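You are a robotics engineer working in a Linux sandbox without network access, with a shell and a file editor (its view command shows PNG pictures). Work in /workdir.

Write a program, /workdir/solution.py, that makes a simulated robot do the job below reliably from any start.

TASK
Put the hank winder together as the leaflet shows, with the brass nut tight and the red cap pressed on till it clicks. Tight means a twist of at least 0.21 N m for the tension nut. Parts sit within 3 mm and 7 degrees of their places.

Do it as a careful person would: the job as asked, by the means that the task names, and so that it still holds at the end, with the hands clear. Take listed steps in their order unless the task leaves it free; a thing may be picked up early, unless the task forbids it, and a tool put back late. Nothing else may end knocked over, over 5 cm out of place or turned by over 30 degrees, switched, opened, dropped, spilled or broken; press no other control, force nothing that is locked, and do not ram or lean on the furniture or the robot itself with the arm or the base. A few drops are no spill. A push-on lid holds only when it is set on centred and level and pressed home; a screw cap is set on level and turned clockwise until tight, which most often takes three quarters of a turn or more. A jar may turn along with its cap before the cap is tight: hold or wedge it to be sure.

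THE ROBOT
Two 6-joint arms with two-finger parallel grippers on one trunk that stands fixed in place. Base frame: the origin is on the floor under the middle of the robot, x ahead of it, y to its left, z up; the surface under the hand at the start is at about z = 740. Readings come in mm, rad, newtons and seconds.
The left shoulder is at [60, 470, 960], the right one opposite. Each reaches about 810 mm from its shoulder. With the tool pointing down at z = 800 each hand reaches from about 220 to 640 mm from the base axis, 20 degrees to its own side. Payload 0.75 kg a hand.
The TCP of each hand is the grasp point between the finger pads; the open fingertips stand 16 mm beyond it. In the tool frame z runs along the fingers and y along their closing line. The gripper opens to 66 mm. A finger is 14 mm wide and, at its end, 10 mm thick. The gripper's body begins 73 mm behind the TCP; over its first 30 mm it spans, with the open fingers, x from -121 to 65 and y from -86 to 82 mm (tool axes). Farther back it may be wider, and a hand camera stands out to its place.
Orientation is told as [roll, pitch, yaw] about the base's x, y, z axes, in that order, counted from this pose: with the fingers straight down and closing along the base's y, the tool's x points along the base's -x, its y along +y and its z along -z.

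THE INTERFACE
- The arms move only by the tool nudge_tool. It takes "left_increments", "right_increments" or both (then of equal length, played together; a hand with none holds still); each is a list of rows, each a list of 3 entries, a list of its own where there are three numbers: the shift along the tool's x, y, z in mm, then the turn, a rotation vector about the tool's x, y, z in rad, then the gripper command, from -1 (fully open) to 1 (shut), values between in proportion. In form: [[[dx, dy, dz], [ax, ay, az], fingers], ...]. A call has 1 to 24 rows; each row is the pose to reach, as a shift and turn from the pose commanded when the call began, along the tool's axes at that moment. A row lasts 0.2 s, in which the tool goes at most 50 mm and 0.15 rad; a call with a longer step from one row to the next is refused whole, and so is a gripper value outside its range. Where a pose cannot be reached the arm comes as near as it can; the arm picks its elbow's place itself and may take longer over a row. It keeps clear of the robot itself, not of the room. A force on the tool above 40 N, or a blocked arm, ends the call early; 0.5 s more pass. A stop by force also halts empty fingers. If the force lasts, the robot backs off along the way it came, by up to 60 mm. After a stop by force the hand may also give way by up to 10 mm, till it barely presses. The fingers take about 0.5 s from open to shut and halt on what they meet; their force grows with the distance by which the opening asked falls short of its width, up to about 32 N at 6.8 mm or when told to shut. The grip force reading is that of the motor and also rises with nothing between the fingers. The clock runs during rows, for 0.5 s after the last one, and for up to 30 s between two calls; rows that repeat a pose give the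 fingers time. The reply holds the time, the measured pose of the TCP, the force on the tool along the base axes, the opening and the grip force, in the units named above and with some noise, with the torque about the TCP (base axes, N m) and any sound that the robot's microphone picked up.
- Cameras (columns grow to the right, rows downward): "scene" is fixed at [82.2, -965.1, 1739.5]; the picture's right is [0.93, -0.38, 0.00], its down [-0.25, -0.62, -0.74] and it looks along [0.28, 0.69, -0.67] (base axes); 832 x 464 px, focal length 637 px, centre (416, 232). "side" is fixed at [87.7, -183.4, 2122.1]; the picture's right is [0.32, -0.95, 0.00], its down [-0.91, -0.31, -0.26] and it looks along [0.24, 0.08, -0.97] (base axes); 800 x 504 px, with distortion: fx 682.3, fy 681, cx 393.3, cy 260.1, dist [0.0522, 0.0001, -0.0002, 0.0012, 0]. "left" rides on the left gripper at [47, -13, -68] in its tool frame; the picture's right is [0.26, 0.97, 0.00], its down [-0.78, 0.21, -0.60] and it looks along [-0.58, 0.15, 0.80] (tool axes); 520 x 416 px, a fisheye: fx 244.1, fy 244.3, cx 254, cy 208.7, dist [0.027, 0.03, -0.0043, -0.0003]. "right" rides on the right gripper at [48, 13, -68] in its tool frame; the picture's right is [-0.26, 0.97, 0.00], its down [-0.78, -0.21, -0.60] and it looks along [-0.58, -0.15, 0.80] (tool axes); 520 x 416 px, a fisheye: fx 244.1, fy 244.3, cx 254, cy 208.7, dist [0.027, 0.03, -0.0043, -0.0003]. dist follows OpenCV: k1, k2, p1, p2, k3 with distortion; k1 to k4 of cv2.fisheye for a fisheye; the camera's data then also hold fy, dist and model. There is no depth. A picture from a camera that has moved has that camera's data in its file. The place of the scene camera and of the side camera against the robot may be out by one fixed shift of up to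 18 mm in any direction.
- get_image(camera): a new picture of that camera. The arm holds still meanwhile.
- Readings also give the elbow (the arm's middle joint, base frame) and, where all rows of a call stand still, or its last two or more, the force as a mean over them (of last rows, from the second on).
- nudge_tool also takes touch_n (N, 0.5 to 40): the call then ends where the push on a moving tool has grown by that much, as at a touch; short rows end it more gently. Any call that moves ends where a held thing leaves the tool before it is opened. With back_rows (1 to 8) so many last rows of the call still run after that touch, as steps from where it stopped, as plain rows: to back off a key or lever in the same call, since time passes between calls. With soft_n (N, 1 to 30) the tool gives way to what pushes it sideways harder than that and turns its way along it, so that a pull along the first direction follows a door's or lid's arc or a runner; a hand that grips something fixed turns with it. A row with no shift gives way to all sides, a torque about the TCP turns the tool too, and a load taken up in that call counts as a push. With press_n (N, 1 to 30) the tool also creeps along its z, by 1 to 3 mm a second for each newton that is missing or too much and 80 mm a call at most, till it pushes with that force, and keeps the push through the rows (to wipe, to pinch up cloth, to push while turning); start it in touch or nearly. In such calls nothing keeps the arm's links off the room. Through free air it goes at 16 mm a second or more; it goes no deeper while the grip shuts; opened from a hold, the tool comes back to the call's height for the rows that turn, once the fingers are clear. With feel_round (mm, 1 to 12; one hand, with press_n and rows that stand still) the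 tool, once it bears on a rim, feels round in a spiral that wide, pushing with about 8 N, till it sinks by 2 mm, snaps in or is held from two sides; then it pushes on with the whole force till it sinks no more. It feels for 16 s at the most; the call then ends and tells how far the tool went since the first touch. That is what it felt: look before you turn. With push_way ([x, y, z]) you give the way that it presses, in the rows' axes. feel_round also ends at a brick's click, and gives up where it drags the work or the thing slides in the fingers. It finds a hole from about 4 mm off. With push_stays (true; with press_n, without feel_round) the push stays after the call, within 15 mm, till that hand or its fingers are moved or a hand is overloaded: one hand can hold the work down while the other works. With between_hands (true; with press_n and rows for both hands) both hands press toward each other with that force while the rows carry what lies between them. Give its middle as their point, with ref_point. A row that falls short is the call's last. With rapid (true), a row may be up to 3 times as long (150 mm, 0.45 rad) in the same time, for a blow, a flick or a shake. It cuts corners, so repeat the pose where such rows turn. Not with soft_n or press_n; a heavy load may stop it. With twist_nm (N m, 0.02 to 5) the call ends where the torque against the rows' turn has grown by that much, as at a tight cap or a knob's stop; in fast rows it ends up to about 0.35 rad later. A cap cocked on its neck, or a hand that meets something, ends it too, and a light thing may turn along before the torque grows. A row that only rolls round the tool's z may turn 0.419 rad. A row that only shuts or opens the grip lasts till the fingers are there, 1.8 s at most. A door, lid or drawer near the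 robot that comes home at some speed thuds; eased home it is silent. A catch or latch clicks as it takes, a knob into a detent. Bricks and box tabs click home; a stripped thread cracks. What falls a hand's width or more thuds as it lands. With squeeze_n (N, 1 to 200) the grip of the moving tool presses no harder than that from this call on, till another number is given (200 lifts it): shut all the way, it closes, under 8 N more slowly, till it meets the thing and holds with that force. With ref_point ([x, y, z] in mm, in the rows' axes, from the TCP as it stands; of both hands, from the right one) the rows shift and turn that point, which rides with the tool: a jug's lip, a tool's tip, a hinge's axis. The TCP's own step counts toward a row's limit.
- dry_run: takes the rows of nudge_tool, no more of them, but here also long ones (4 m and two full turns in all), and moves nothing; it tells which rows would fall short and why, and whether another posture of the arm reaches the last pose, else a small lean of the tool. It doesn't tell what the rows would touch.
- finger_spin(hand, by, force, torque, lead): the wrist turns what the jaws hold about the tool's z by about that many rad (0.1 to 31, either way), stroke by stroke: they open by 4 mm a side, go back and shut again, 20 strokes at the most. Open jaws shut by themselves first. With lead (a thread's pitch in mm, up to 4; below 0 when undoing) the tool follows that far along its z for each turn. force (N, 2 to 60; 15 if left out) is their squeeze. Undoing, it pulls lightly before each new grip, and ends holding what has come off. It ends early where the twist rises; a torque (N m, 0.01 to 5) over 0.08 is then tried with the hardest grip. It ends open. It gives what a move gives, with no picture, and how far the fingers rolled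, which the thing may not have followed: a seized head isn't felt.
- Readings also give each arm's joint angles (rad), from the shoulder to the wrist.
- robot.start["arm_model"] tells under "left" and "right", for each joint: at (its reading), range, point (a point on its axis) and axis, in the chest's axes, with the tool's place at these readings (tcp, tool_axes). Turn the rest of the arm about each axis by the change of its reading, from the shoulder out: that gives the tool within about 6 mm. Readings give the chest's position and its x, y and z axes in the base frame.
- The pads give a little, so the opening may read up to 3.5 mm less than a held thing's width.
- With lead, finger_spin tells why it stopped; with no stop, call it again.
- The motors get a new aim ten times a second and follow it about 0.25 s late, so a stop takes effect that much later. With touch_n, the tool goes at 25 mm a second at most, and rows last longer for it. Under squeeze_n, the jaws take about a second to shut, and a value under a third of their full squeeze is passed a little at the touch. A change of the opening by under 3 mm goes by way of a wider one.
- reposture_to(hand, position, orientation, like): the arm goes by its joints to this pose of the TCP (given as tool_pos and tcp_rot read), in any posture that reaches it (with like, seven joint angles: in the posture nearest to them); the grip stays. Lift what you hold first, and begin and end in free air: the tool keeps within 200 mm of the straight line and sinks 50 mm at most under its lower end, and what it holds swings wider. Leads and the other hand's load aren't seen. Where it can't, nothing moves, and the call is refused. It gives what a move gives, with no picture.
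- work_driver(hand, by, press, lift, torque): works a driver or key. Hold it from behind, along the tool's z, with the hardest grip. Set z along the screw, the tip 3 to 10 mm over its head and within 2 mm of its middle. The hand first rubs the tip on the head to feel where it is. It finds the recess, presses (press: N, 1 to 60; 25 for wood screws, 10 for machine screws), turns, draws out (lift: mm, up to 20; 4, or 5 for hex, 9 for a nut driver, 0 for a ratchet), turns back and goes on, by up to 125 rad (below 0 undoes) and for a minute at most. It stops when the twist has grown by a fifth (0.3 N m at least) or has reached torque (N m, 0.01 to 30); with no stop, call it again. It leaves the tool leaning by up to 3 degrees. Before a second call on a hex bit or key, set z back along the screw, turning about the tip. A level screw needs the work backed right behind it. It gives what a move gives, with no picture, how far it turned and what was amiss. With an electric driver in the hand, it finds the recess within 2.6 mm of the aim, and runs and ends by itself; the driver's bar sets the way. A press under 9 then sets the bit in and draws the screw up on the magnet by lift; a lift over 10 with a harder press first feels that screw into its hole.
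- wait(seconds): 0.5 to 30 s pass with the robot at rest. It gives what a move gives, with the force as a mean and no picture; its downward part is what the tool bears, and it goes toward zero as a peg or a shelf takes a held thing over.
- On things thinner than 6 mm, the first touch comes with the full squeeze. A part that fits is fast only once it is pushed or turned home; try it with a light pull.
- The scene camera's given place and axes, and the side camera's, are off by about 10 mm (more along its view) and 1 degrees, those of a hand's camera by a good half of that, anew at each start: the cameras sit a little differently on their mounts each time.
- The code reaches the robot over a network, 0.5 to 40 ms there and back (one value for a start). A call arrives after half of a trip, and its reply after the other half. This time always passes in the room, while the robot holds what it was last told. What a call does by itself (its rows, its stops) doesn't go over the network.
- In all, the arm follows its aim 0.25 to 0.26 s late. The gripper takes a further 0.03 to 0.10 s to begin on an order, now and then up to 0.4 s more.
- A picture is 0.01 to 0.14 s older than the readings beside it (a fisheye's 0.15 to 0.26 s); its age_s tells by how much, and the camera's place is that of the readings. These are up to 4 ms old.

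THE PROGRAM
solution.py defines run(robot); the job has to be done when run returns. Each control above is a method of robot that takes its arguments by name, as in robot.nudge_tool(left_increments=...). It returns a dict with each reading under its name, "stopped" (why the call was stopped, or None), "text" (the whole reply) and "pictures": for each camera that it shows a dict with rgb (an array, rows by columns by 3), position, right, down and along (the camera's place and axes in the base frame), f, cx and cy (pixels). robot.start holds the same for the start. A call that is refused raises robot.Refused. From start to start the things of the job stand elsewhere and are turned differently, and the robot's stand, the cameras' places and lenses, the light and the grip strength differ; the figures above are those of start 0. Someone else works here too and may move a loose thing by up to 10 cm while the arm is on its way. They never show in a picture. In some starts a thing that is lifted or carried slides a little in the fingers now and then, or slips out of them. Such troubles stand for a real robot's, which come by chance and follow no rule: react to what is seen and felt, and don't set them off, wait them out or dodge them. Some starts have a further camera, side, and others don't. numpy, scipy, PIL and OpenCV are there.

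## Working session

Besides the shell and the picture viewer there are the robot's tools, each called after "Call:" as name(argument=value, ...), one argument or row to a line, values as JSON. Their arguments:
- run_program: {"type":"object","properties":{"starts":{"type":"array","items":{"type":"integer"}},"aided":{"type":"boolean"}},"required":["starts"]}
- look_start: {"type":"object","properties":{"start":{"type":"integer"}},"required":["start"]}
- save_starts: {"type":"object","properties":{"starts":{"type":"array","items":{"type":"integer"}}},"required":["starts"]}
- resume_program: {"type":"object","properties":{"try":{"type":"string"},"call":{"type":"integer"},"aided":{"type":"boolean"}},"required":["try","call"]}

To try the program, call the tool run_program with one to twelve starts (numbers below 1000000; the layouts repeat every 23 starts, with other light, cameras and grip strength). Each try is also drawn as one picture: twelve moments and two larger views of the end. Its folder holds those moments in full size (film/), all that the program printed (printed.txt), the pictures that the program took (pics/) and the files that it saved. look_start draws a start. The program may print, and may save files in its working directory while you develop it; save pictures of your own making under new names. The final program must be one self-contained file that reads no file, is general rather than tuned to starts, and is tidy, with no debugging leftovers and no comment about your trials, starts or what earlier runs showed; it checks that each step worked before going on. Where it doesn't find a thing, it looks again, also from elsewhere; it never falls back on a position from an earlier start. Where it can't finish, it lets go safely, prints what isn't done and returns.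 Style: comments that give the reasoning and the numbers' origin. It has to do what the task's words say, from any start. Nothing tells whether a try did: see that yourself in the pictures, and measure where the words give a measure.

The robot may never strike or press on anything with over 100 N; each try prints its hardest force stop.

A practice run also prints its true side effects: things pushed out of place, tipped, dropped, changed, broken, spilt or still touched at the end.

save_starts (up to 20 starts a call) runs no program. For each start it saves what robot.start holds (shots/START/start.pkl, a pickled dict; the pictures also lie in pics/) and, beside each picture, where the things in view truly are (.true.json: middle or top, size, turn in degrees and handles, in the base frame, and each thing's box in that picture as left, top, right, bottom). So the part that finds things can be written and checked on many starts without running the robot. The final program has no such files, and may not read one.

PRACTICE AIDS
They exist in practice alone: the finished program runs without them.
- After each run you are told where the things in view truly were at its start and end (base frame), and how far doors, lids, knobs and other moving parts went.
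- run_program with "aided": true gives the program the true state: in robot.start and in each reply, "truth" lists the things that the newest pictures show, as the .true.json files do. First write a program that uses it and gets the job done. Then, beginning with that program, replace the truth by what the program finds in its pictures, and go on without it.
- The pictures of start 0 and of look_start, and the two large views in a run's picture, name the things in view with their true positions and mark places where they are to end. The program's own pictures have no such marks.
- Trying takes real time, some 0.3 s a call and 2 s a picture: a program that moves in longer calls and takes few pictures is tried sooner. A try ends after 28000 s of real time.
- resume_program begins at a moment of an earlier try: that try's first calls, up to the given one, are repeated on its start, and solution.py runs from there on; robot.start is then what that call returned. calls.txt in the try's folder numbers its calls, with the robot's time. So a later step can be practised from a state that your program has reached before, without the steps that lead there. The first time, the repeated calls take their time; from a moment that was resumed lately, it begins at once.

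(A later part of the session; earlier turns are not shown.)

```bash
cd /workdir && cat src/a_geometry.py src/b_camera.py
```

```text
"""Assemble the hank winder.

The hand cameras first calibrate both arms on the edges of the parts board and of the winder's base. Then each
part is found, picked up, measured in the fingers, threaded on and checked, in the leaflet's order. A part that is
out of the right arm's reach, or lies on its side, is first set down upright on a free spot.

Lengths are in mm, angles in rad, poses are 4 x 4 matrices. Sizes of things and colours are measured in calibrated
hand camera pictures; the robot's figures are from its description.
"""
import re
from functools import lru_cache, partial

import cv2
import numpy as np
from scipy.spatial.transform import Rotation

cv2.setNumThreads(1)

X, Y, Z = np.eye(3)
DEG = np.pi / 180
CROSS = np.array([np.pad(np.cross(np.eye(3), axis), (0, 1)).ravel() for axis in (X, Y, Z)])  # v @ CROSS: v x (.)
TABLE = 740.0


class Trouble(Exception):
    """A step did not work; the caller looks again and tries anew."""


# ------------------------------------------------------------------------------------------------ poses

def norm(v):
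    return np.sqrt(dot(v, v))


def unit(v):
    return v / (norm(v)[..., None] + 1e-12)


def dot(a, b):
    return np.einsum("...i,...i", a, b)


def angle(a, b):
    return np.arccos(np.clip(dot(unit(a), unit(b)), -1, 1))


def pose(turn=(0, 0, 0), shift=(0, 0, 0)):
    """Pose(s) from rotation vector(s) and position(s)."""
    turn = np.asarray(turn, float)
    K = (turn @ CROSS).reshape(turn.shape[:-1] + (4, 4))
    amount = np.sqrt(dot(turn, turn) + 1e-18)[..., None, None]
    return at(shift) @ (np.eye(4) + np.sin(amount) / amount * K + (1 - np.cos(amount)) / amount ** 2 * K @ K)


def about(axis, amount):
    return pose(np.multiply.outer(amount, axis))


def at(position):
    T = np.zeros(np.shape(position)[:-1] + (4, 4)) + np.eye(4)
    T[..., :3, 3] = position
    return T


def frame(x, z, origin):
    """Pose(s) with the given z axis and the x axis as near to x as that allows."""
    z = unit(np.asarray(z, float))
    x = unit(x - z * dot(x, z)[..., None])
    x, z, origin = np.broadcast_arrays(x, z, origin)
    T = at(origin)
    T[..., :3, :3] = np.stack([x, np.cross(z, x), z], -1)
    return T


def inv(T):
    return np.linalg.inv(T)


def turn_of(T):
    return Rotation.from_matrix(T[..., :3, :3].reshape(-1, 3, 3)).as_rotvec().reshape(T.shape[:-2] + (3,))


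def place_of(T):
    return T[..., :3, 3]


def axis_of(T):
    return T[..., :3, 2]


def rotate(T, vectors):
    return vectors @ np.swapaxes(T[..., :3, :3], -1, -2)


def apply(T, points):
    """Points (n, 3) carried by one pose or by many; one point (3,) by one pose."""
    return rotate(T, points) + (place_of(T) if T.ndim == 2 else place_of(T)[..., None, :])


def grid(*ranges):
    """All combinations of the given values, one to a row."""
    return np.stack(np.meshgrid(*ranges, indexing="ij"), -1).reshape(-1, len(ranges)).astype(float)


def block(low, high, gap):
    """Points all over a box."""
    points = grid(*(np.linspace(a, b, int(np.ceil((b - a) / gap)) + 1) for a, b in zip(low, high)))
    return points[((points == low) | (points == high)).any(1)]


# ------------------------------------------------------------------------------------------------ kinematics
# Link lengths and ranges as robot.start["arm_model"] lists them: waist, shoulder, elbow and a spherical wrist.

SHOULDER = {"left": np.array([60.0, 470.0, 960.0]), "right": np.array([60.0, -470.0, 960.0])}
JOINT_AXES = (Z, Y, Y, Z, Y, Z)
UPPER_ARM, FOREARM, WRIST_TO_TCP = np.array([59.55, 0, 300.0]), 300.0, 199.8
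LINKS = (0 * Z, UPPER_ARM, FOREARM * Z, 0 * Z, 0 * Z, WRIST_TO_TCP * Z)
# The ranges less a margin; the elbow and the wrist's pitch also keep away from their stretched (singular) poses.
JOINT_MIN = np.array([-2.9, -1.7, 0.50, -2.9, 0.20, -2.9])
JOINT_MAX = np.array([2.9, 1.19, 2.90, 2.9, 2.10, 2.9])
POINTING_DOWN = about(Y, np.pi)


def chain(side, q):
    """The frames of the six joints and, last, of the tool."""
    frames = [at(SHOULDER[side])]
    for j, (axis, link) in enumerate(zip(JOINT_AXES, LINKS)):
        frames.append(frames[-1] @ about(axis, q[..., j]) @ at(link))
    return frames


def forward(side, q):
    return chain(side, q)[-1]


def inverse(side, T):
    """Joint angles for tool pose(s), elbow up. Beyond reach the elbow comes out just off its range."""
    wrist = place_of(T) - WRIST_TO_TCP * axis_of(T) - SHOULDER[side]
    upper, lean = norm(UPPER_ARM), np.arctan2(UPPER_ARM[0], UPPER_ARM[2])
    bend = np.arccos(np.clip((dot(wrist, wrist) - upper ** 2 - FOREARM ** 2) / (2 * upper * FOREARM), -1, 0.97))
    waist = np.arctan2(wrist[..., 1], wrist[..., 0])
    shoulder = (np.arctan2(norm(wrist[..., :2]), wrist[..., 2]) - lean
                - np.arctan2(FOREARM * np.sin(bend), upper + FOREARM * np.cos(bend)))
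    M = about(Y, -shoulder - bend - lean) @ about(Z, -waist) @ T
    return np.stack([waist, shoulder, bend + lean, np.arctan2(M[..., 1, 2], M[..., 0, 2]),
                     np.arccos(np.clip(M[..., 2, 2], -1, 1)), np.arctan2(M[..., 2, 1], -M[..., 2, 0])], -1)


def room_to_limits(q):
    """How far the joint nearest to its limit is from it; below 0 the pose is not to be used."""
    return np.minimum(q - JOINT_MIN, JOINT_MAX - q).min(-1)


def read_pose(reading, side):
    turn = Rotation.from_euler("xyz", reading[side + "_tcp_rot"]).as_rotvec()
    return pose(turn, reading[side + "_tool_pos"]) @ POINTING_DOWN


# ------------------------------------------------------------------------------------------------ the gripper
# Measured from the other hand's pictures, in tool axes. A finger is a thin wedge that widens toward the rail.

OPEN = 66.0
BITE = np.array([3.5, 0, 11.5])  # between the fingers, 4 mm behind their tips; this point is put on a part's axis
TIPS = np.array([3.5, 0, 15.5])
#                          z, x from, x to, y from, y to (y counts outward from half the opening)
FINGER_SECTIONS = np.array([[-73, -24, 24, 8, 30], [-55, -29, 29, 6.5, 27], [-45, -26, 28, 6, 26],
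                            [-25, -17, 21, 4, 20], [15.5, -1.5, 9, 0, 2]])


def finger(side, width, step=8.0):
    """Rings of eight points round one finger, from the rail to the tip."""
    z = np.linspace(-73, 15.5, int(88.5 / step) + 1)
    x0, x1, y0, y1 = (np.interp(z, FINGER_SECTIONS[:, 0], column)[:, None] for column in FINGER_SECTIONS[:, 1:].T)
    u, v = np.array([[0, 0.5, 1, 1, 1, 0.5, 0, 0], [0, 0, 0, 0.5, 1, 1, 1, 0.5]])
    return np.stack([x0 + u * (x1 - x0), side * (width / 2 + y0 + v * (y1 - y0)), z[:, None] + 0 * u], -1)
# ------------------------------------------------------------------------------------------------ pictures
# A colour is (ln R/G, ln G/B, ln brightness), all against the table's, so neither the light nor a camera's cast
# or exposure changes it.

TABLE_COLOUR, WOOD, GREEN = np.array([[0, 0, 0], [0.22, 0.30, 0.0], [-0.20, 0.13, -0.42]])


def colour_of(rgb):
    logs = np.log(np.maximum(rgb, 0.02))
    return np.stack([logs[..., 0] - logs[..., 1], logs[..., 1] - logs[..., 2],
                     np.log(np.maximum(rgb.mean(-1), 0.02))], -1)


def rgb_of(colour):
    rgb = np.exp([colour[0], 0, -colour[1]])
    return rgb / rgb.mean()


def sample(image, uv):
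    """The image at pixel positions of any shape, interpolated."""
    count = uv.size // 2
    rows = np.resize(uv.astype(np.float32), (count // 1024 + 1, 1024, 2))  # cv2.remap takes no very long rows
    values = cv2.remap(image, rows, None, cv2.INTER_LINEAR, borderMode=cv2.BORDER_REPLICATE)
    return values.reshape((-1,) + image.shape[2:])[:count].reshape(uv.shape[:-1] + image.shape[2:])


class View:
    """One hand camera picture, with the joint angles and the opening it was taken at."""

    LENS_RIM = 268  # px from the centre; the fisheye's picture is black beyond

    def __init__(self, hand, picture):
        self.hand, self.q, self.width, self.raw = hand, hand.q, hand.width, picture["rgb"]
        self.focal = np.array([picture["f"], picture["fy"]])
        self.centre = np.array([picture["cx"], picture["cy"]])
        self.dist = np.r_[picture["dist"][::-1], 1]
        camera = frame(np.asarray(picture["right"]), picture["along"], picture["position"])
        self.read_mount = inv(forward(hand.side, self.q)) @ camera
        self.white = np.full(3, 110.0)
        self.edges = {}
        self.locate()

    def locate(self, state=None):
        """Set the camera's pose on the tool and in the room from the calibration."""
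        error = (self.hand.calibration.state if state is None else state)[self.hand.slots]
        self.mount = pose(error[12:], place_of(self.read_mount) + error[9:12]) @ at(-place_of(self.read_mount))
        self.mount = self.mount @ self.read_mount
        self.links = at(error[6:9]) @ np.array(np.broadcast_arrays(*chain(self.hand.side, self.q + error[:6])))
        self.tool = self.links[-1]
        self.camera = self.tool @ self.mount
        self.eye = place_of(self.camera)
        self.mask = None

    def project(self, points):
        local = (points - self.eye) @ self.camera[:3, :3]
        radius = np.hypot(local[..., 0], local[..., 1]) + 1e-9
        theta = np.arctan2(radius, local[..., 2])
        return local[..., :2] * (theta * np.polyval(self.dist, theta ** 2) / radius)[..., None] * self.focal + self.centre

    def rays(self, uv):
        xy = (uv - self.centre) / self.focal
        radius = theta = norm(xy) + 1e-9
        for _ in range(5):
            theta = radius / np.polyval(self.dist, theta ** 2)
        local = np.concatenate([xy * (np.sin(theta) / radius)[..., None], np.cos(theta)[..., None]], -1)
        return rotate(self.camera, local)

    def inside(self, uv):
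        size = np.array(self.raw.shape[1::-1])
        return np.all((uv > 3) & (uv < size - 4), -1) & (norm(uv - self.centre) < self.LENS_RIM)

    def clear(self, uv):
        """Which pixels are in the picture and not behind the fingers."""
        if self.mask is None:
            self.mask = np.zeros(self.raw.shape[:2], np.uint8)
            for side in (1, -1):
                rings = self.project(apply(self.tool, finger(side, self.width).reshape(-1, 3))).reshape(-1, 8, 2)
                for pair in zip(rings, rings[1:]):
                    cv2.fillConvexPoly(self.mask, cv2.convexHull(np.vstack(pair).round().astype(np.int32)), 255)
            self.mask[-40:] = 255  # the gripper's rail
            self.mask = cv2.dilate(self.mask, np.ones((7, 7), np.uint8))
        return self.inside(uv) & (sample(self.mask, uv) == 0)

    def rgb(self, uv):
        return (sample(self.raw, uv) + np.float32(1)) / self.white.astype(np.float32)

    def colour(self, uv):
        return colour_of(self.rgb(uv))

    def normals(self, points, tangents):
        """Pixel positions of edge points and the edges' normals there, to the right of the tangents."""
        uv = self.project(points)
        along = unit(self.project(points + 0.5 * tangents) - uv)
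        return uv, np.stack([-along[..., 1], along[..., 0]], -1)

    def gradients(self, points, uv, normals):
        """Pixels that each point moves along its normal for each mm that it moves along x, y and z."""
        return np.stack([dot(self.project(points + 0.1 * axis) - uv, normals) / 0.1 for axis in (X, Y, Z)], -1)

    def profiles(self, uv, normals, offsets, breadth=1):
        """RGB across edges, averaged over a few pixels along them against the grain."""
        across = uv[..., None, :] + normals[..., None, :] * offsets[:, None]
        along = np.stack([-normals[..., 1], normals[..., 0]], -1)[..., None, :]
        return sum(self.rgb(across + k * along) for k in range(-breadth, breadth + 1)) / (2 * breadth + 1)

    def balance(self):
        """Take the table as white. A camera's cast is constant, its exposure is not."""
        uv = grid(np.arange(4, self.raw.shape[1], 4), np.arange(4, self.raw.shape[0], 4))
        rays = self.rays(uv)
        spot = self.eye + rays * ((TABLE - self.eye[2]) / np.minimum(rays[:, 2:], -1e-3))
        # Only the middle of the table, in front of both arms, is sure to be neither floor nor wall.
        uv = uv[self.clear(uv) & (abs(spot[:, 0] - 465) < 175) & (abs(spot[:, 1] + 130) < 350)]
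        rgb = sum(sample(self.raw, uv + step) + 1.0 for step in grid((-1, 1), (-1, 1))) / 4
        rgb = rgb[rgb.mean(-1) > 30]
        casts = self.hand.casts
        guess = np.median(casts, 0) if casts else rgb_of((-0.08, 0))  # the table is a slightly cold grey
        grey = (abs(colour_of(rgb / guess)[:, :2]).max(-1) < (0.1 if casts else 0.17)) & (rgb.mean(-1) < 190)
        if grey.sum() > 500:
            casts.append(np.median(rgb[grey] / rgb[grey].mean(-1, keepdims=True), 0))
        cast = np.median(casts, 0) if casts else guess
        colours = colour_of(rgb / cast)
        levels = np.concatenate([colours[norm(colours[:, :2] - c[:2]) < 0.09, 2] - c[2]
                                 for c in (TABLE_COLOUR, WOOD, GREEN)])
        self.white = cast * (np.exp(np.median(levels)) if len(levels) > 50 else 110)


# ------------------------------------------------------------------------------------------------ calibration
# The readings are a few mm and degrees off. Per arm, 15 numbers explain that to about 0.2 mm: six joint offsets,
# a shift of the arm's foot and the camera's pose on its mount. They are fitted together with the places (x, y, yaw)
# of the board and the base to the outlines of these two plates in all pictures.

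class Plate:
    """A flat box whose outline is its bottom edge on the side near the camera and its top edge on the far side."""

    def __init__(self, slot, size, bottom, top, colour):
        self.slots, self.half, self.bottom, self.top, self.colour = slice(slot, slot + 3), np.array(size) / 2, bottom, top, colour

    def pose(self, state):
        x, y, yaw = state[self.slots]
        return pose(yaw * Z, (x, y, 0))

    def outline(self, eye):
        """Points and tangents in the plate's frame, and which of them are bottom edges."""
        rows = []
        for axis, sign in ((0, 1), (0, -1), (1, 1), (1, -1)):
            out = sign * (X, Y)[axis]
            tangent, near = np.cross(Z, out), dot(eye, out) > self.half[axis]
            middle = out * self.half[axis] + Z * (self.bottom if near else self.top)
            reach = self.half[1 - axis] - 5
            rows += [np.r_[middle + s * tangent, tangent, near] for s in np.arange(-reach, reach + 1, 6)]
        rows = np.array(rows)
        return rows[:, :3], rows[:, 3:6], rows[:, 6] > 0

    def find_edges(self, view, state, reach):
        """Where this plate's colour gives way to the table's, within reach (px) of where it is expected."""
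        T = self.pose(state)
        points, tangents, near = self.outline(apply(inv(T), view.eye))
        uv, normals = view.normals(apply(T, points), rotate(T, tangents))
        seen = view.clear(uv)
        if seen.sum() < 5:
            return None
        points, near, uv, normals = points[seen], near[seen], uv[seen], normals[seen]
        offsets = np.arange(-reach - 5, reach + 5.1, 0.5)
        rgb = view.profiles(uv, normals, offsets, 2).astype(np.float32)
        colours, level = colour_of(rgb), rgb.mean(-1)
        spread = 0.3 * np.sum(self.colour[:2] ** 2)
        plate = cv2.blur(np.exp(-norm(colours[..., :2] - self.colour[:2]) ** 2 / spread) * (level > 0.25), (5, 1))
        table = cv2.blur(np.exp(-norm(colours[..., :2]) ** 2 / spread) * (level > 0.45) * (level < 1.5), (5, 1))
        match, offsets = plate[:, :-14] * table[:, 14:], offsets[7:-7]
        # The share of the plate's colour in each pixel; the contact shadow along a bottom edge is divided out.
        weights = rgb_of(self.colour) - 1
        share = rgb @ weights / (weights @ weights) / np.where(near[:, None], level, level[:, [level.shape[1] // 2]])
        slope = -cv2.GaussianBlur(np.gradient(share, 0.5, axis=1), (0, 0), 1.5, sigmaY=1e-3)[:, 7:-7]
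        best = (match * np.clip(slope, 0, 0.3) * np.exp(-0.5 * (offsets / reach) ** 2)).argmax(1)
        best, fraction = peak(slope, best)
        rows = np.arange(len(uv))
        good = (match[rows, best] > 0.3) & (slope[rows, best] > 0.08)
        found = uv + normals * (offsets[best] + 0.5 * fraction)[:, None]
        return (points[good], found[good], normals[good]) if good.sum() >= 5 else None


def peak(values, index):
    """Climb each row of values from index to the next maximum; give its index and the sub-sample fraction."""
    def value(k):
        return np.take_along_axis(values, (index + k)[..., None], -1)[..., 0]

    for _ in range(2):
        index = np.clip(index, 2, values.shape[-1] - 3)
        index = index + (value(1) > value(0)) - (value(-1) > value(0))
    curvature = np.minimum(value(-1) - 2 * value(0) + value(1), -1e-6)
    return index, np.clip(0.5 * (value(-1) - value(1)) / curvature, -1, 1)


BOARD = Plate(30, (280, 340), 743.0, 749.0, WOOD)
BASE = Plate(33, (99.3, 309.3), 745.0, 753.3, GREEN)


class Calibration:
    ARM_SPREAD = np.r_[np.array([0.6, 0.6, 0.6, 2.5, 1.5, 2.5]) * DEG, 4, 4, 2, [6] * 3, [0.5 * DEG] * 3]
    PLATE_SPREAD = np.array([60, 60, 0.15])
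    # What the model leaves unexplained in any one picture; it caps the weight of that picture.
    VIEW_NOISE = np.diag(np.r_[[0.25] * 3, [0.05 * DEG] * 3] ** 2)

    def __init__(self):
        self.state = np.zeros(36)
        self.prior = self.state.copy(), np.diag(np.r_[self.ARM_SPREAD, self.ARM_SPREAD, self.PLATE_SPREAD,
                                                      self.PLATE_SPREAD] ** -2.0)
        self.information = self.prior[1]
        self.views = []

    def find_plates(self, view):
        """First guess at both plates: the best fitting green and wooden rectangles in a top view of the table."""
        step, best = 4, {}
        xs, ys = np.arange(150, 850, step), np.arange(-800, 700, step)
        for plate in (BASE, BOARD):
            best[plate] = (0.45, None)
            for yaw in np.arange(-15, 16, 5) * DEG:
                spots = apply(about(Z, yaw), grid(xs, ys, [plate.top])).reshape(len(xs), len(ys), 3)
                uv = view.project(spots)
                colours = view.colour(uv)
                match = (norm(colours[..., :2] - plate.colour[:2]) < 0.13) & (colours[..., 2] > -0.9)
                match = (match & view.inside(uv)).astype(np.float32)
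                inner, outer = (tuple(int(n) for n in (2 * plate.half[::-1] + rim) / step) for rim in (0, 40))
                within, around = (cv2.boxFilter(match, -1, size, normalize=False) for size in (inner, outer))
                score = (2 * within - around) / np.prod(inner)
                if plate is BOARD:  # this kit's board lies beside the base, to its left; another kit lies to its right
                    score[abs(spots[..., 1] - best[BASE][1][1] - 360) > 150] = 0
                if score.max() > best[plate][0]:
                    best[plate] = (score.max(), np.r_[spots.reshape(-1, 3)[score.argmax(), :2], yaw])
            if best[plate][1] is None:
                return False
        for plate, (_, place) in best.items():
            self.state[plate.slots] = self.prior[0][plate.slots] = place
            self.loosen(plate, 15)
        return True

    def terms(self, view, plate, state):
        """A picture's edge residuals, their slopes by the camera's pose, and that pose's slopes by the state."""
        points, found, normals = view.edges[plate]
        T = plate.pose(state)
        points = apply(T, points)
        uv = view.project(points)
        slopes = view.gradients(points, uv, normals)
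        units = np.hypot(1, norm(slopes))  # px when far, mm when near: there the plates' rounded edges limit it
        by_camera = -np.hstack([slopes, np.cross(points - view.eye, slopes)]) / units[:, None]
        axes = np.array([link[:3, :3] @ axis for link, axis in zip(view.links, JOINT_AXES)])
        by_arm = np.zeros((6, 15))
        by_arm[:, :6] = np.hstack([np.cross(axes, view.eye - place_of(view.links[:6])), axes]).T
        by_arm[:3, 6:9] = np.eye(3)
        by_arm[:3, 9:12] = by_arm[3:, 12:] = view.tool[:3, :3]
        by_state = np.zeros((6, len(state)))
        by_state[:, view.hand.slots] = by_arm
        by_state[:, plate.slots] = -np.array([[*X, 0, 0, 0], [*Y, 0, 0, 0], [*np.cross(Z, view.eye - place_of(T)), *Z]]).T
        return dot(uv - found, normals) / units, by_camera, by_state

    def adjust(self, views, state, prior, scale, rounds):
        """Gauss-Newton steps; residuals beyond scale count less and less."""
        for _ in range(rounds):
            information, slope = prior[1].copy(), prior[1] @ (state - prior[0])
            for view in views:
                view.locate(state)
                for plate in view.edges:
                    residuals, by_camera, by_state = self.terms(view, plate, state)
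                    weighted = by_camera.T * 0.3 / (scale ** 2 * (1 + (residuals / scale) ** 2) ** (1 if scale > 4 else 2))
                    cap = by_state.T @ inv(np.eye(6) + weighted @ by_camera @ self.VIEW_NOISE)
                    information += cap @ weighted @ by_camera @ by_state
                    slope += cap @ weighted @ residuals
            state = state - np.linalg.solve(information, slope)
        for view in views:
            view.locate(state)
        return state, information

    def add(self, view, reach, plates=(BOARD, BASE)):
        """Lock a picture onto the plates, searching ever more narrowly from reach (px), and refit.

        view.edges is left with the plates that it has locked on.
        """
        state = self.state
        for width, scale in ((45, 12), (30, 6), (16, 3), (8, 1.5), (4, 0.7), (3, 0.6)):
            if width <= reach:
                found = {plate: plate.find_edges(view, state, width) for plate in plates}
                view.edges = {plate: edges for plate, edges in found.items() if edges}
                state, information = self.adjust([view], state, (self.state, self.information), scale, 3)
        locked = [plate for plate in view.edges if np.sum(abs(self.terms(view, plate, state)[0]) < 0.6)
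                  > max(12, 0.5 * len(view.edges[plate][0]))]
        if len(locked) == len(view.edges):
            self.state, self.information = state, information
        else:
            view.locate()
            self.add(view, reach, locked)

    def refine(self, view):
        """Fit anew to all pictures so far, which undoes early guesses. Only while the plates are still untouched."""
        if view.edges:
            self.views.append(view)
            self.state, self.information = self.adjust(self.views, self.state, self.prior, 0.7, 2)

    def loosen(self, plate, shift):
        """The plates lie loose on the table: allow that one has slid by about shift since it was last seen."""
        spread = np.zeros(len(self.state))
        spread[plate.slots] = shift, shift, shift / 200
        self.information = inv(inv(self.information) + np.diag(spread ** 2))
```

```bash
cd /workdir && cat src/c_parts.py
```

```text
# ------------------------------------------------------------------------------------------------ the parts
# A part's own frame has its origin under its middle and z upward, as it stands in the finished winder.

SMOOTH, CREASE, HOLE = range(3)
BORE = 4.3  # radius of the holes

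# Ranges of ln R/G, ln G/B and ln brightness.
CORK = ((0.31, 0.55), (0.30, 0.60), (-0.9, 0.3))
YARN = ((-1.6, -0.45), (-0.05, 0.35), (-1.8, 0.3))
BLACK = ((-0.1, 0.2), (-0.2, 0.1), (-2.0, -0.5))
PALE = ((0.0, 0.14), (-0.07, 0.08), (-0.15, 1.2))
BRASS = ((0.12, 0.55), (0.65, 2.0), (-1.2, 0.7))
BLUE = ((-0.9, -0.25), (-1.1, -0.4), (-1.2, 0.5))
BROWN = ((0.36, 0.70), (0.15, 0.50), (-1.3, 0.1))
RED = ((0.7, 2.0), (-0.15, 0.3), (-1.3, 0.4))


def likeness(colours, ranges):
    """1 within the colour ranges, fading to 0 outside them."""
    low, high = np.array(ranges, np.float32).T
    beyond = (colours - np.clip(colours, low, high)) / np.float32([0.05, 0.07, 0.15])
    return np.exp(-0.5 * dot(beyond, beyond))


def paleness(colours):
    """Steel and white plastic are brighter than the table, or at least a little warmer."""
    return likeness(colours, PALE) * np.clip(2 * colours[..., 2] + 9 * colours[..., 0] - 0.25, 0, 1)


class Shape:
    """What a part looks like: points along its edges, points on its faces, and its paint."""

    def __init__(self, name, height, paints, reversible, mirror=False):
        self.name, self.height, self.paints, self.reversible, self.mirror = name, height, paints, reversible, mirror
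        self.middle = Z * height / 2
        self.edges = np.zeros((0, 16))  # point, tangent, the normals of the two faces that meet, way out, kind
        self.faces = np.zeros((0, 6))  # point, normal
        self.solid = None  # points all over it, closely set
        self.discs = []  # (z, radius) of cross sections that can hide the part's own edges
        self.ring = np.zeros((0, 3))  # the line guide's white ring; it tells which end is up
        self.round = False

    def add_edge(self, points, tangents, first, second, kind, out=None):
        columns = np.broadcast_arrays(points, tangents, first, second, first + second if out is None else out)
        self.edges = np.vstack([self.edges, np.c_[np.hstack(columns), np.full(len(columns[0]), kind)]])

    def add_face(self, points, normals):
        self.faces = np.vstack([self.faces, np.hstack(np.broadcast_arrays(points, normals))])

    def add_hole(self, centre, normal):
        radial = spokes(14)
        self.add_edge(centre + BORE * radial, np.cross(Z, radial), normal, normal, HOLE, -radial)
        return self

    def turned(self, *profile):
        """A solid of revolution, from (radius, z) corners that run from the bottom's middle to the top's."""
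        self.round, self.profile = True, np.array(profile, float)
        self.radius = self.profile[:, 0].max()
        steps = np.diff(self.profile, axis=0)
        normals = unit(steps[:, ::-1] * (1, -1))
        for i, (start, step, (outward, upward)) in enumerate(zip(self.profile, steps, normals)):
            if i and np.linalg.det(steps[i - 1:i + 1]) > 0:
                radial = spokes(int(1.6 * start[0]) + 10)
                self.add_edge(start[0] * radial + start[1] * Z, np.cross(Z, radial),
                              normals[i - 1, 0] * radial + normals[i - 1, 1] * Z, outward * radial + upward * Z, CREASE)
                self.discs.append(start[::-1])
            for r, z in start + np.outer(spaced(norm(step)), step):
                radial = spokes(int(r) + 3)
                self.add_face(r * radial + z * Z, outward * radial + upward * Z)
                if abs(step[1]) > 3:  # as on a prism of 32 faces, whose edges show only in its outline
                    radial, before, after = (spokes(32, phase) for phase in (0, -0.5, 0.5))
                    self.add_edge(r * radial + z * Z, unit(step[0] * radial + step[1] * Z),
                                  outward * before + upward * Z, outward * after + upward * Z, SMOOTH)
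        self.solid = np.vstack([r * spokes(int(4 * r) + 4) + z * Z for start, step in zip(self.profile, steps)
                                for r, z in start + np.outer(np.linspace(0, 1, int(norm(step) / 1.5) + 2), step)])
        for (r, z), normal in ((profile[0], -Z), (profile[-1], Z)):
            if r > 0:
                self.add_hole(z * Z, normal)
        return self

    def boxed(self, *size):
        self.half = np.array(size) / 2
        self.radius = norm(self.half[:2])
        centre, axes = Z * self.half[2], np.eye(3)
        self.solid = block(-self.half, self.half, 1.5) + centre
        for k in range(3):
            along, u, v = np.roll(axes, -k, 0)
            spread = [(2 * spaced(2 * dot(self.half, axis), gap) - 1) for axis, gap in ((along, 4.5), (u, 5), (v, 5))]
            for a, b in grid((1, -1), (1, -1)):
                self.add_edge(centre + self.half * (np.outer(spread[0], along) + a * u + b * v), along, a * u, b * v, CREASE)
            for a in (1, -1):
                self.add_face(centre + self.half * (grid(*spread[1:]) @ [u, v] + a * along), a * along)
        return self

    def ringed(self, z, radius):
        self.ring = spokes(12)[:, (0, 2, 1)] * radius + z * Z
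        self.solid = np.vstack([self.solid, spokes(32)[:, (0, 2, 1)] * (radius + 1) + z * Z])
        return self

    def likeness(self, colours):
        return np.max([likeness(colours, ranges) for ranges in self.paints], 0)

    def shows_paint(self, sight, normals):
        """Polished steel is pale only where it mirrors the ceiling; elsewhere it takes on any colour around it."""
        return 2 * dot(sight, normals) * normals[..., 2] - sight[..., 2] > (0.2 if self.mirror else -2)

    def unhidden(self, points, eyes):
        """Which of the part's points no cross section of its own hides from the eyes; all in its frame."""
        shown = np.ones(points.shape[:-1], bool)
        sight = eyes - points
        for z, radius in self.discs:
            share = (z - points[..., 2]) / (sight[..., 2] + 1e-9)
            shown &= (share < 1e-3) | (norm((points + share[..., None] * sight)[..., :2]) > radius)
        return shown


def spokes(count, phase=0.0):
    return about(Z, (np.arange(count) + phase) * 2 * np.pi / count)[:, :3, 0]


def spaced(length, gap=4.0):
    count = max(1, round(length / gap))
    return (np.arange(count) + 0.5) / count


WASHER = Shape("cork washer", 12, [CORK], True).turned((BORE, 0), (21, 0), (21, 12), (BORE, 12))
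SPOOL = Shape("spool", 40, [YARN, BLACK], True).turned((BORE, 0), (27.7, 0), (27.7, 40), (BORE, 40))
CONE = Shape("cone", 16, [PALE], False).turned((BORE, 0), (18, 0), (18, 9), (10, 16), (BORE, 16))
NUT = Shape("nut", 19, [BRASS], False).turned((BORE, 0), (7.6, 0), (7.6, 6), (15.8, 6), (15.8, 18.7), (BORE, 18.7))
GUIDE = Shape("line guide", 52, [BRASS], False).boxed(18, 12, 52).ringed(59, 6)
BUSH = Shape("bush", 28, [PALE], True, mirror=True).turned((BORE, 0), (13, 0), (13, 28), (BORE, 28))
ARM = Shape("winding arm", 16, [BLUE], True).boxed(160, 28, 16)
CAP = Shape("red cap", 19, [RED], False).turned((BORE, 0), (10.8, 0), (10.8, 15.3), (7.7, 18.8), (0, 18.8))
PEG = Shape("peg", 67, [BROWN], False).turned((0, 0), (4.6, 0), (4.6, 14.3), (7.8, 14.3), (7.8, 55), (10.3, 57.6),
                                              (10.3, 63.5), (6, 67), (0, 67))
PIN_LENGTH = 14.0
PEG_HOLE = 65.0  # from the arm's middle hole
for hole_x in (-PEG_HOLE, 0, PEG_HOLE):
    ARM.add_hole(hole_x * X, -Z).add_hole(hole_x * X + ARM.height * Z, Z)


def spins(shape):
    """The turns about its axis that leave a part as it was."""
    return about(Z, np.arange(0, 360, 10 if shape.round else 180) * DEG)


def flipped(shape, T):
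    return T @ at(shape.height * Z) @ about(Y, np.pi)


def aligned(shape, T, like):
    """The pose T, turned as the part's symmetry allows to be nearest to another."""
    if shape.reversible and dot(axis_of(T), axis_of(like)) < 0:
        T = flipped(shape, T)
    if shape.round:
        return frame(like[:3, 0], axis_of(T), place_of(T))
    return T if dot(T[:3, 0], like[:3, 0]) > 0 else T @ about(Z, np.pi)


# ------------------------------------------------------------------------------------------------ fitting a part

class Trace:
    """The edges that a shape would show in one picture, for each of many poses, and what the picture has there."""

    STEP = 0.75  # px between the samples across an edge

    def __init__(self, shape, poses, view, reach):
        """reach: how far to search to either side of an edge, in mm."""
        edges = shape.edges
        eyes = apply(inv(poses), view.eye[None])[:, 0]
        first, second = (eyes @ edges[:, k:k + 3].T > dot(edges[:, :3], edges[:, k:k + 3]) for k in (6, 9))
        outline = first != second
        owner, index = np.nonzero(outline | first & (edges[:, 15] != SMOOTH))
        shown = shape.unhidden(edges[index, :3], eyes[owner])
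        owner, index = owner[shown], index[shown]
        point, tangent, face_a, face_b, out = np.moveaxis(rotate(poses[owner], edges[index, :15].reshape(-1, 5, 3)), 1, 0)
        point = point + place_of(poses)[owner]
        sight = unit(view.eye - point)
        normal = np.cross(sight, tangent)
        length = norm(normal)  # an edge seen end-on counts for little
        normal = unit(normal) * np.sign(dot(normal, out))[:, None]
        uv = view.project(point)
        across = view.project(point + normal) - uv
        scale = norm(across) + 1e-6
        count = int(np.clip(reach * np.median(scale) / self.STEP, 1, 16)) + 4 if len(uv) else 5
        step = self.STEP * max(1.0, reach * np.median(scale) / self.STEP / 16) if len(uv) else 1
        across *= (step / scale)[:, None]
        seen = view.clear(uv)
        rgb = view.rgb(uv[:, None] + across[:, None] * np.arange(-count, count + 1)[:, None])
        colours = colour_of(rgb)

        # An edge is a step in colour with the part's paint behind it; a hole's rim is a step into the dark.
        change = (colours[:, 2:] - colours[:, :-2])[:, 2:-2] * np.float32([1.5, 1.2, 1])
        strength = norm(change)
        hole, outline = (edges[index, 15] == HOLE)[:, None], outline[owner, index][:, None]
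        strength = np.where(hole, strength * (change[..., 2] < 0), strength)
        paint = shape.likeness(colours)
        painted = shape.shows_paint(sight, np.where(first[owner, index][:, None], face_a, face_b))[:, None]
        if shape.mirror:
            painted |= ~outline & shape.shows_paint(sight, face_b)[:, None]
        behind = np.where(outline | hole, paint[:, :-6], np.maximum(paint[:, :-6], paint[:, 6:]))
        support = strength / (strength + 0.08) * np.where(painted, behind, 0.7)
        support *= np.where(outline & painted, 1 - 0.4 * paint[:, 6:], 1)
        offsets = np.arange(3 - count, count - 2)
        best = (support * np.exp(-0.5 * (offsets / (count - 3.0)) ** 2)).argmax(1)
        rows = np.arange(len(uv))
        self.support = support[rows, best]
        # Its place is taken from the plain values: in logarithms a blurred edge seems to lie toward its dark side.
        best, fraction = peak(norm(rgb[:, 2:] - rgb[:, :-2]), best + 2)
        self.miss = (best - 2 + fraction + offsets[0]) * step / scale  # mm along the normal
        self.owner, self.scale, self.weight = owner, scale, length * seen
        self.firm = (outline | hole)[:, 0] & painted[:, 0]  # edges that are sure to show; a crease may not
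        middles = apply(poses, shape.middle[None])[:, 0]
        self.slopes = np.hstack([normal, np.cross(point - middles[owner], normal)])


def paint_score(shape, poses, view):
    """For each pose, how many of the visible face points have the part's colour, less those that do not."""
    faces = shape.faces[::max(1, len(shape.faces) // 150)]
    points, normals = apply(poses, faces[:, :3]), rotate(poses, faces[:, 3:])
    sight = unit(view.eye - points)
    uv = view.project(points)
    weight = np.maximum(dot(sight, normals), 0) * view.clear(uv) * shape.shows_paint(sight, normals)
    score = (weight * (shape.likeness(view.colour(uv)) - 0.7)).sum(1) * len(shape.faces) / len(faces)
    if len(shape.ring):
        uv = view.project(apply(poses, shape.ring))
        score += 2 * (view.clear(uv) * paleness(view.colour(uv))).sum(1)
    return score


class Fit:
    """The best of many guessed poses, each moved until the shape's edges lie on those in the pictures.

    give: how far the guesses may be off, as (shift along x, y, z, turn about x, y, z) in the given axes.
    """

    def __init__(self, shape, views, guesses, reaches=(7, 5, 3, 2, 1.2), give=(20, 20, 20, 0.6, 0.6, 0.6), axes=np.eye(4)):
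        axes = np.kron(np.eye(2), axes[:3, :3])
        stiffness = axes @ np.diag(np.array(give) ** -2.0) @ axes.T
        poses, moved = guesses, np.zeros((len(guesses), 6))
        for reach in (*reaches, None):
            traces = [Trace(shape, poses, view, reach or 1.0) for view in views]
            owner, miss, support, weight, firm, slopes, scale = (
                np.concatenate([getattr(trace, name) for trace in traces])
                for name in ("owner", "miss", "support", "weight", "firm", "slopes", "scale"))
            belongs = (owner == np.arange(len(poses))[:, None]).astype(np.float32)
            tolerance = np.hypot(0.3 * (reach or 1.0), 0.6 / scale)
            step, left = np.zeros((len(poses), 6)), miss
            for _ in range(3 if reach else 0):
                weighted = slopes * (weight * support ** 2 * np.where(firm, 1, 0.4) / (tolerance ** 2 + left ** 2))[:, None]
                normal = (belongs @ (weighted[:, :, None] * slopes[:, None]).reshape(-1, 36)).reshape(-1, 6, 6)
                pull = belongs @ (weighted * miss[:, None]) - moved @ stiffness
                step = np.linalg.solve(normal + stiffness + np.diag([0.01] * 3 + [10] * 3), pull[..., None])[..., 0]
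                left = miss - dot(slopes, step[owner])
            middles = apply(poses, shape.middle[None])[:, 0]
            poses, moved = at(middles + step[:, :3]) @ pose(step[:, 3:]) @ at(-middles) @ poses, moved + step
            hit = support * np.exp(-0.25 * (left / tolerance) ** 2)
            scores = belongs @ (weight * np.where(firm, hit - 0.25, 0.6 * (hit - 0.15)))
            scores += 0.4 * sum(paint_score(shape, poses, view) for view in views)
            if reach:
                keep = np.argsort(-scores)[:max(3, len(poses) // 2)]
                poses, moved = poses[keep], moved[keep]
        best = scores.argmax()
        self.pose, self.score = poses[best], scores[best]
        mine = weight * firm * (owner == best)
        self.edges = mine.sum()  # how much of it was in view
        self.quality = (mine * hit).sum() / (self.edges + 1)  # about 0.6 for a true fit, under 0.25 for a false one
        self.good = self.quality > 0.28 and self.score > 0


def directions(count):
    """Unit vectors spread evenly over the sphere, from straight up to straight down."""
    z = np.linspace(1, -1, count)
    return about(Z, 2.4 * np.arange(count))[:, :3, 0] * np.sqrt(1 - z ** 2)[:, None] + np.outer(z, Z)


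def resting_poses(shape, spot):
    """Guesses at how a part may lie with its middle over spot, which is on the surface under it."""
    if shape.round:
        axes = directions(70)[:40 if shape.reversible else None]
        poses = frame(np.array([0.6, 0.8, 0.01]), axes, 0 * Z)
    else:
        sides = [about(X, 0), about(X, 90 * DEG)]
        sides += [about(Y, 15 * DEG), about(Y, -15 * DEG)] if shape is ARM else [about(Y, 90 * DEG)]
        poses = np.concatenate([about(Z, np.arange(0, 180 if shape is ARM else 360, 12) * DEG) @ side for side in sides])
    poses = poses @ at(-shape.middle)
    return at(spot - np.outer(apply(poses, shape.edges[:, :3])[..., 2].min(1), Z)) @ poses
```

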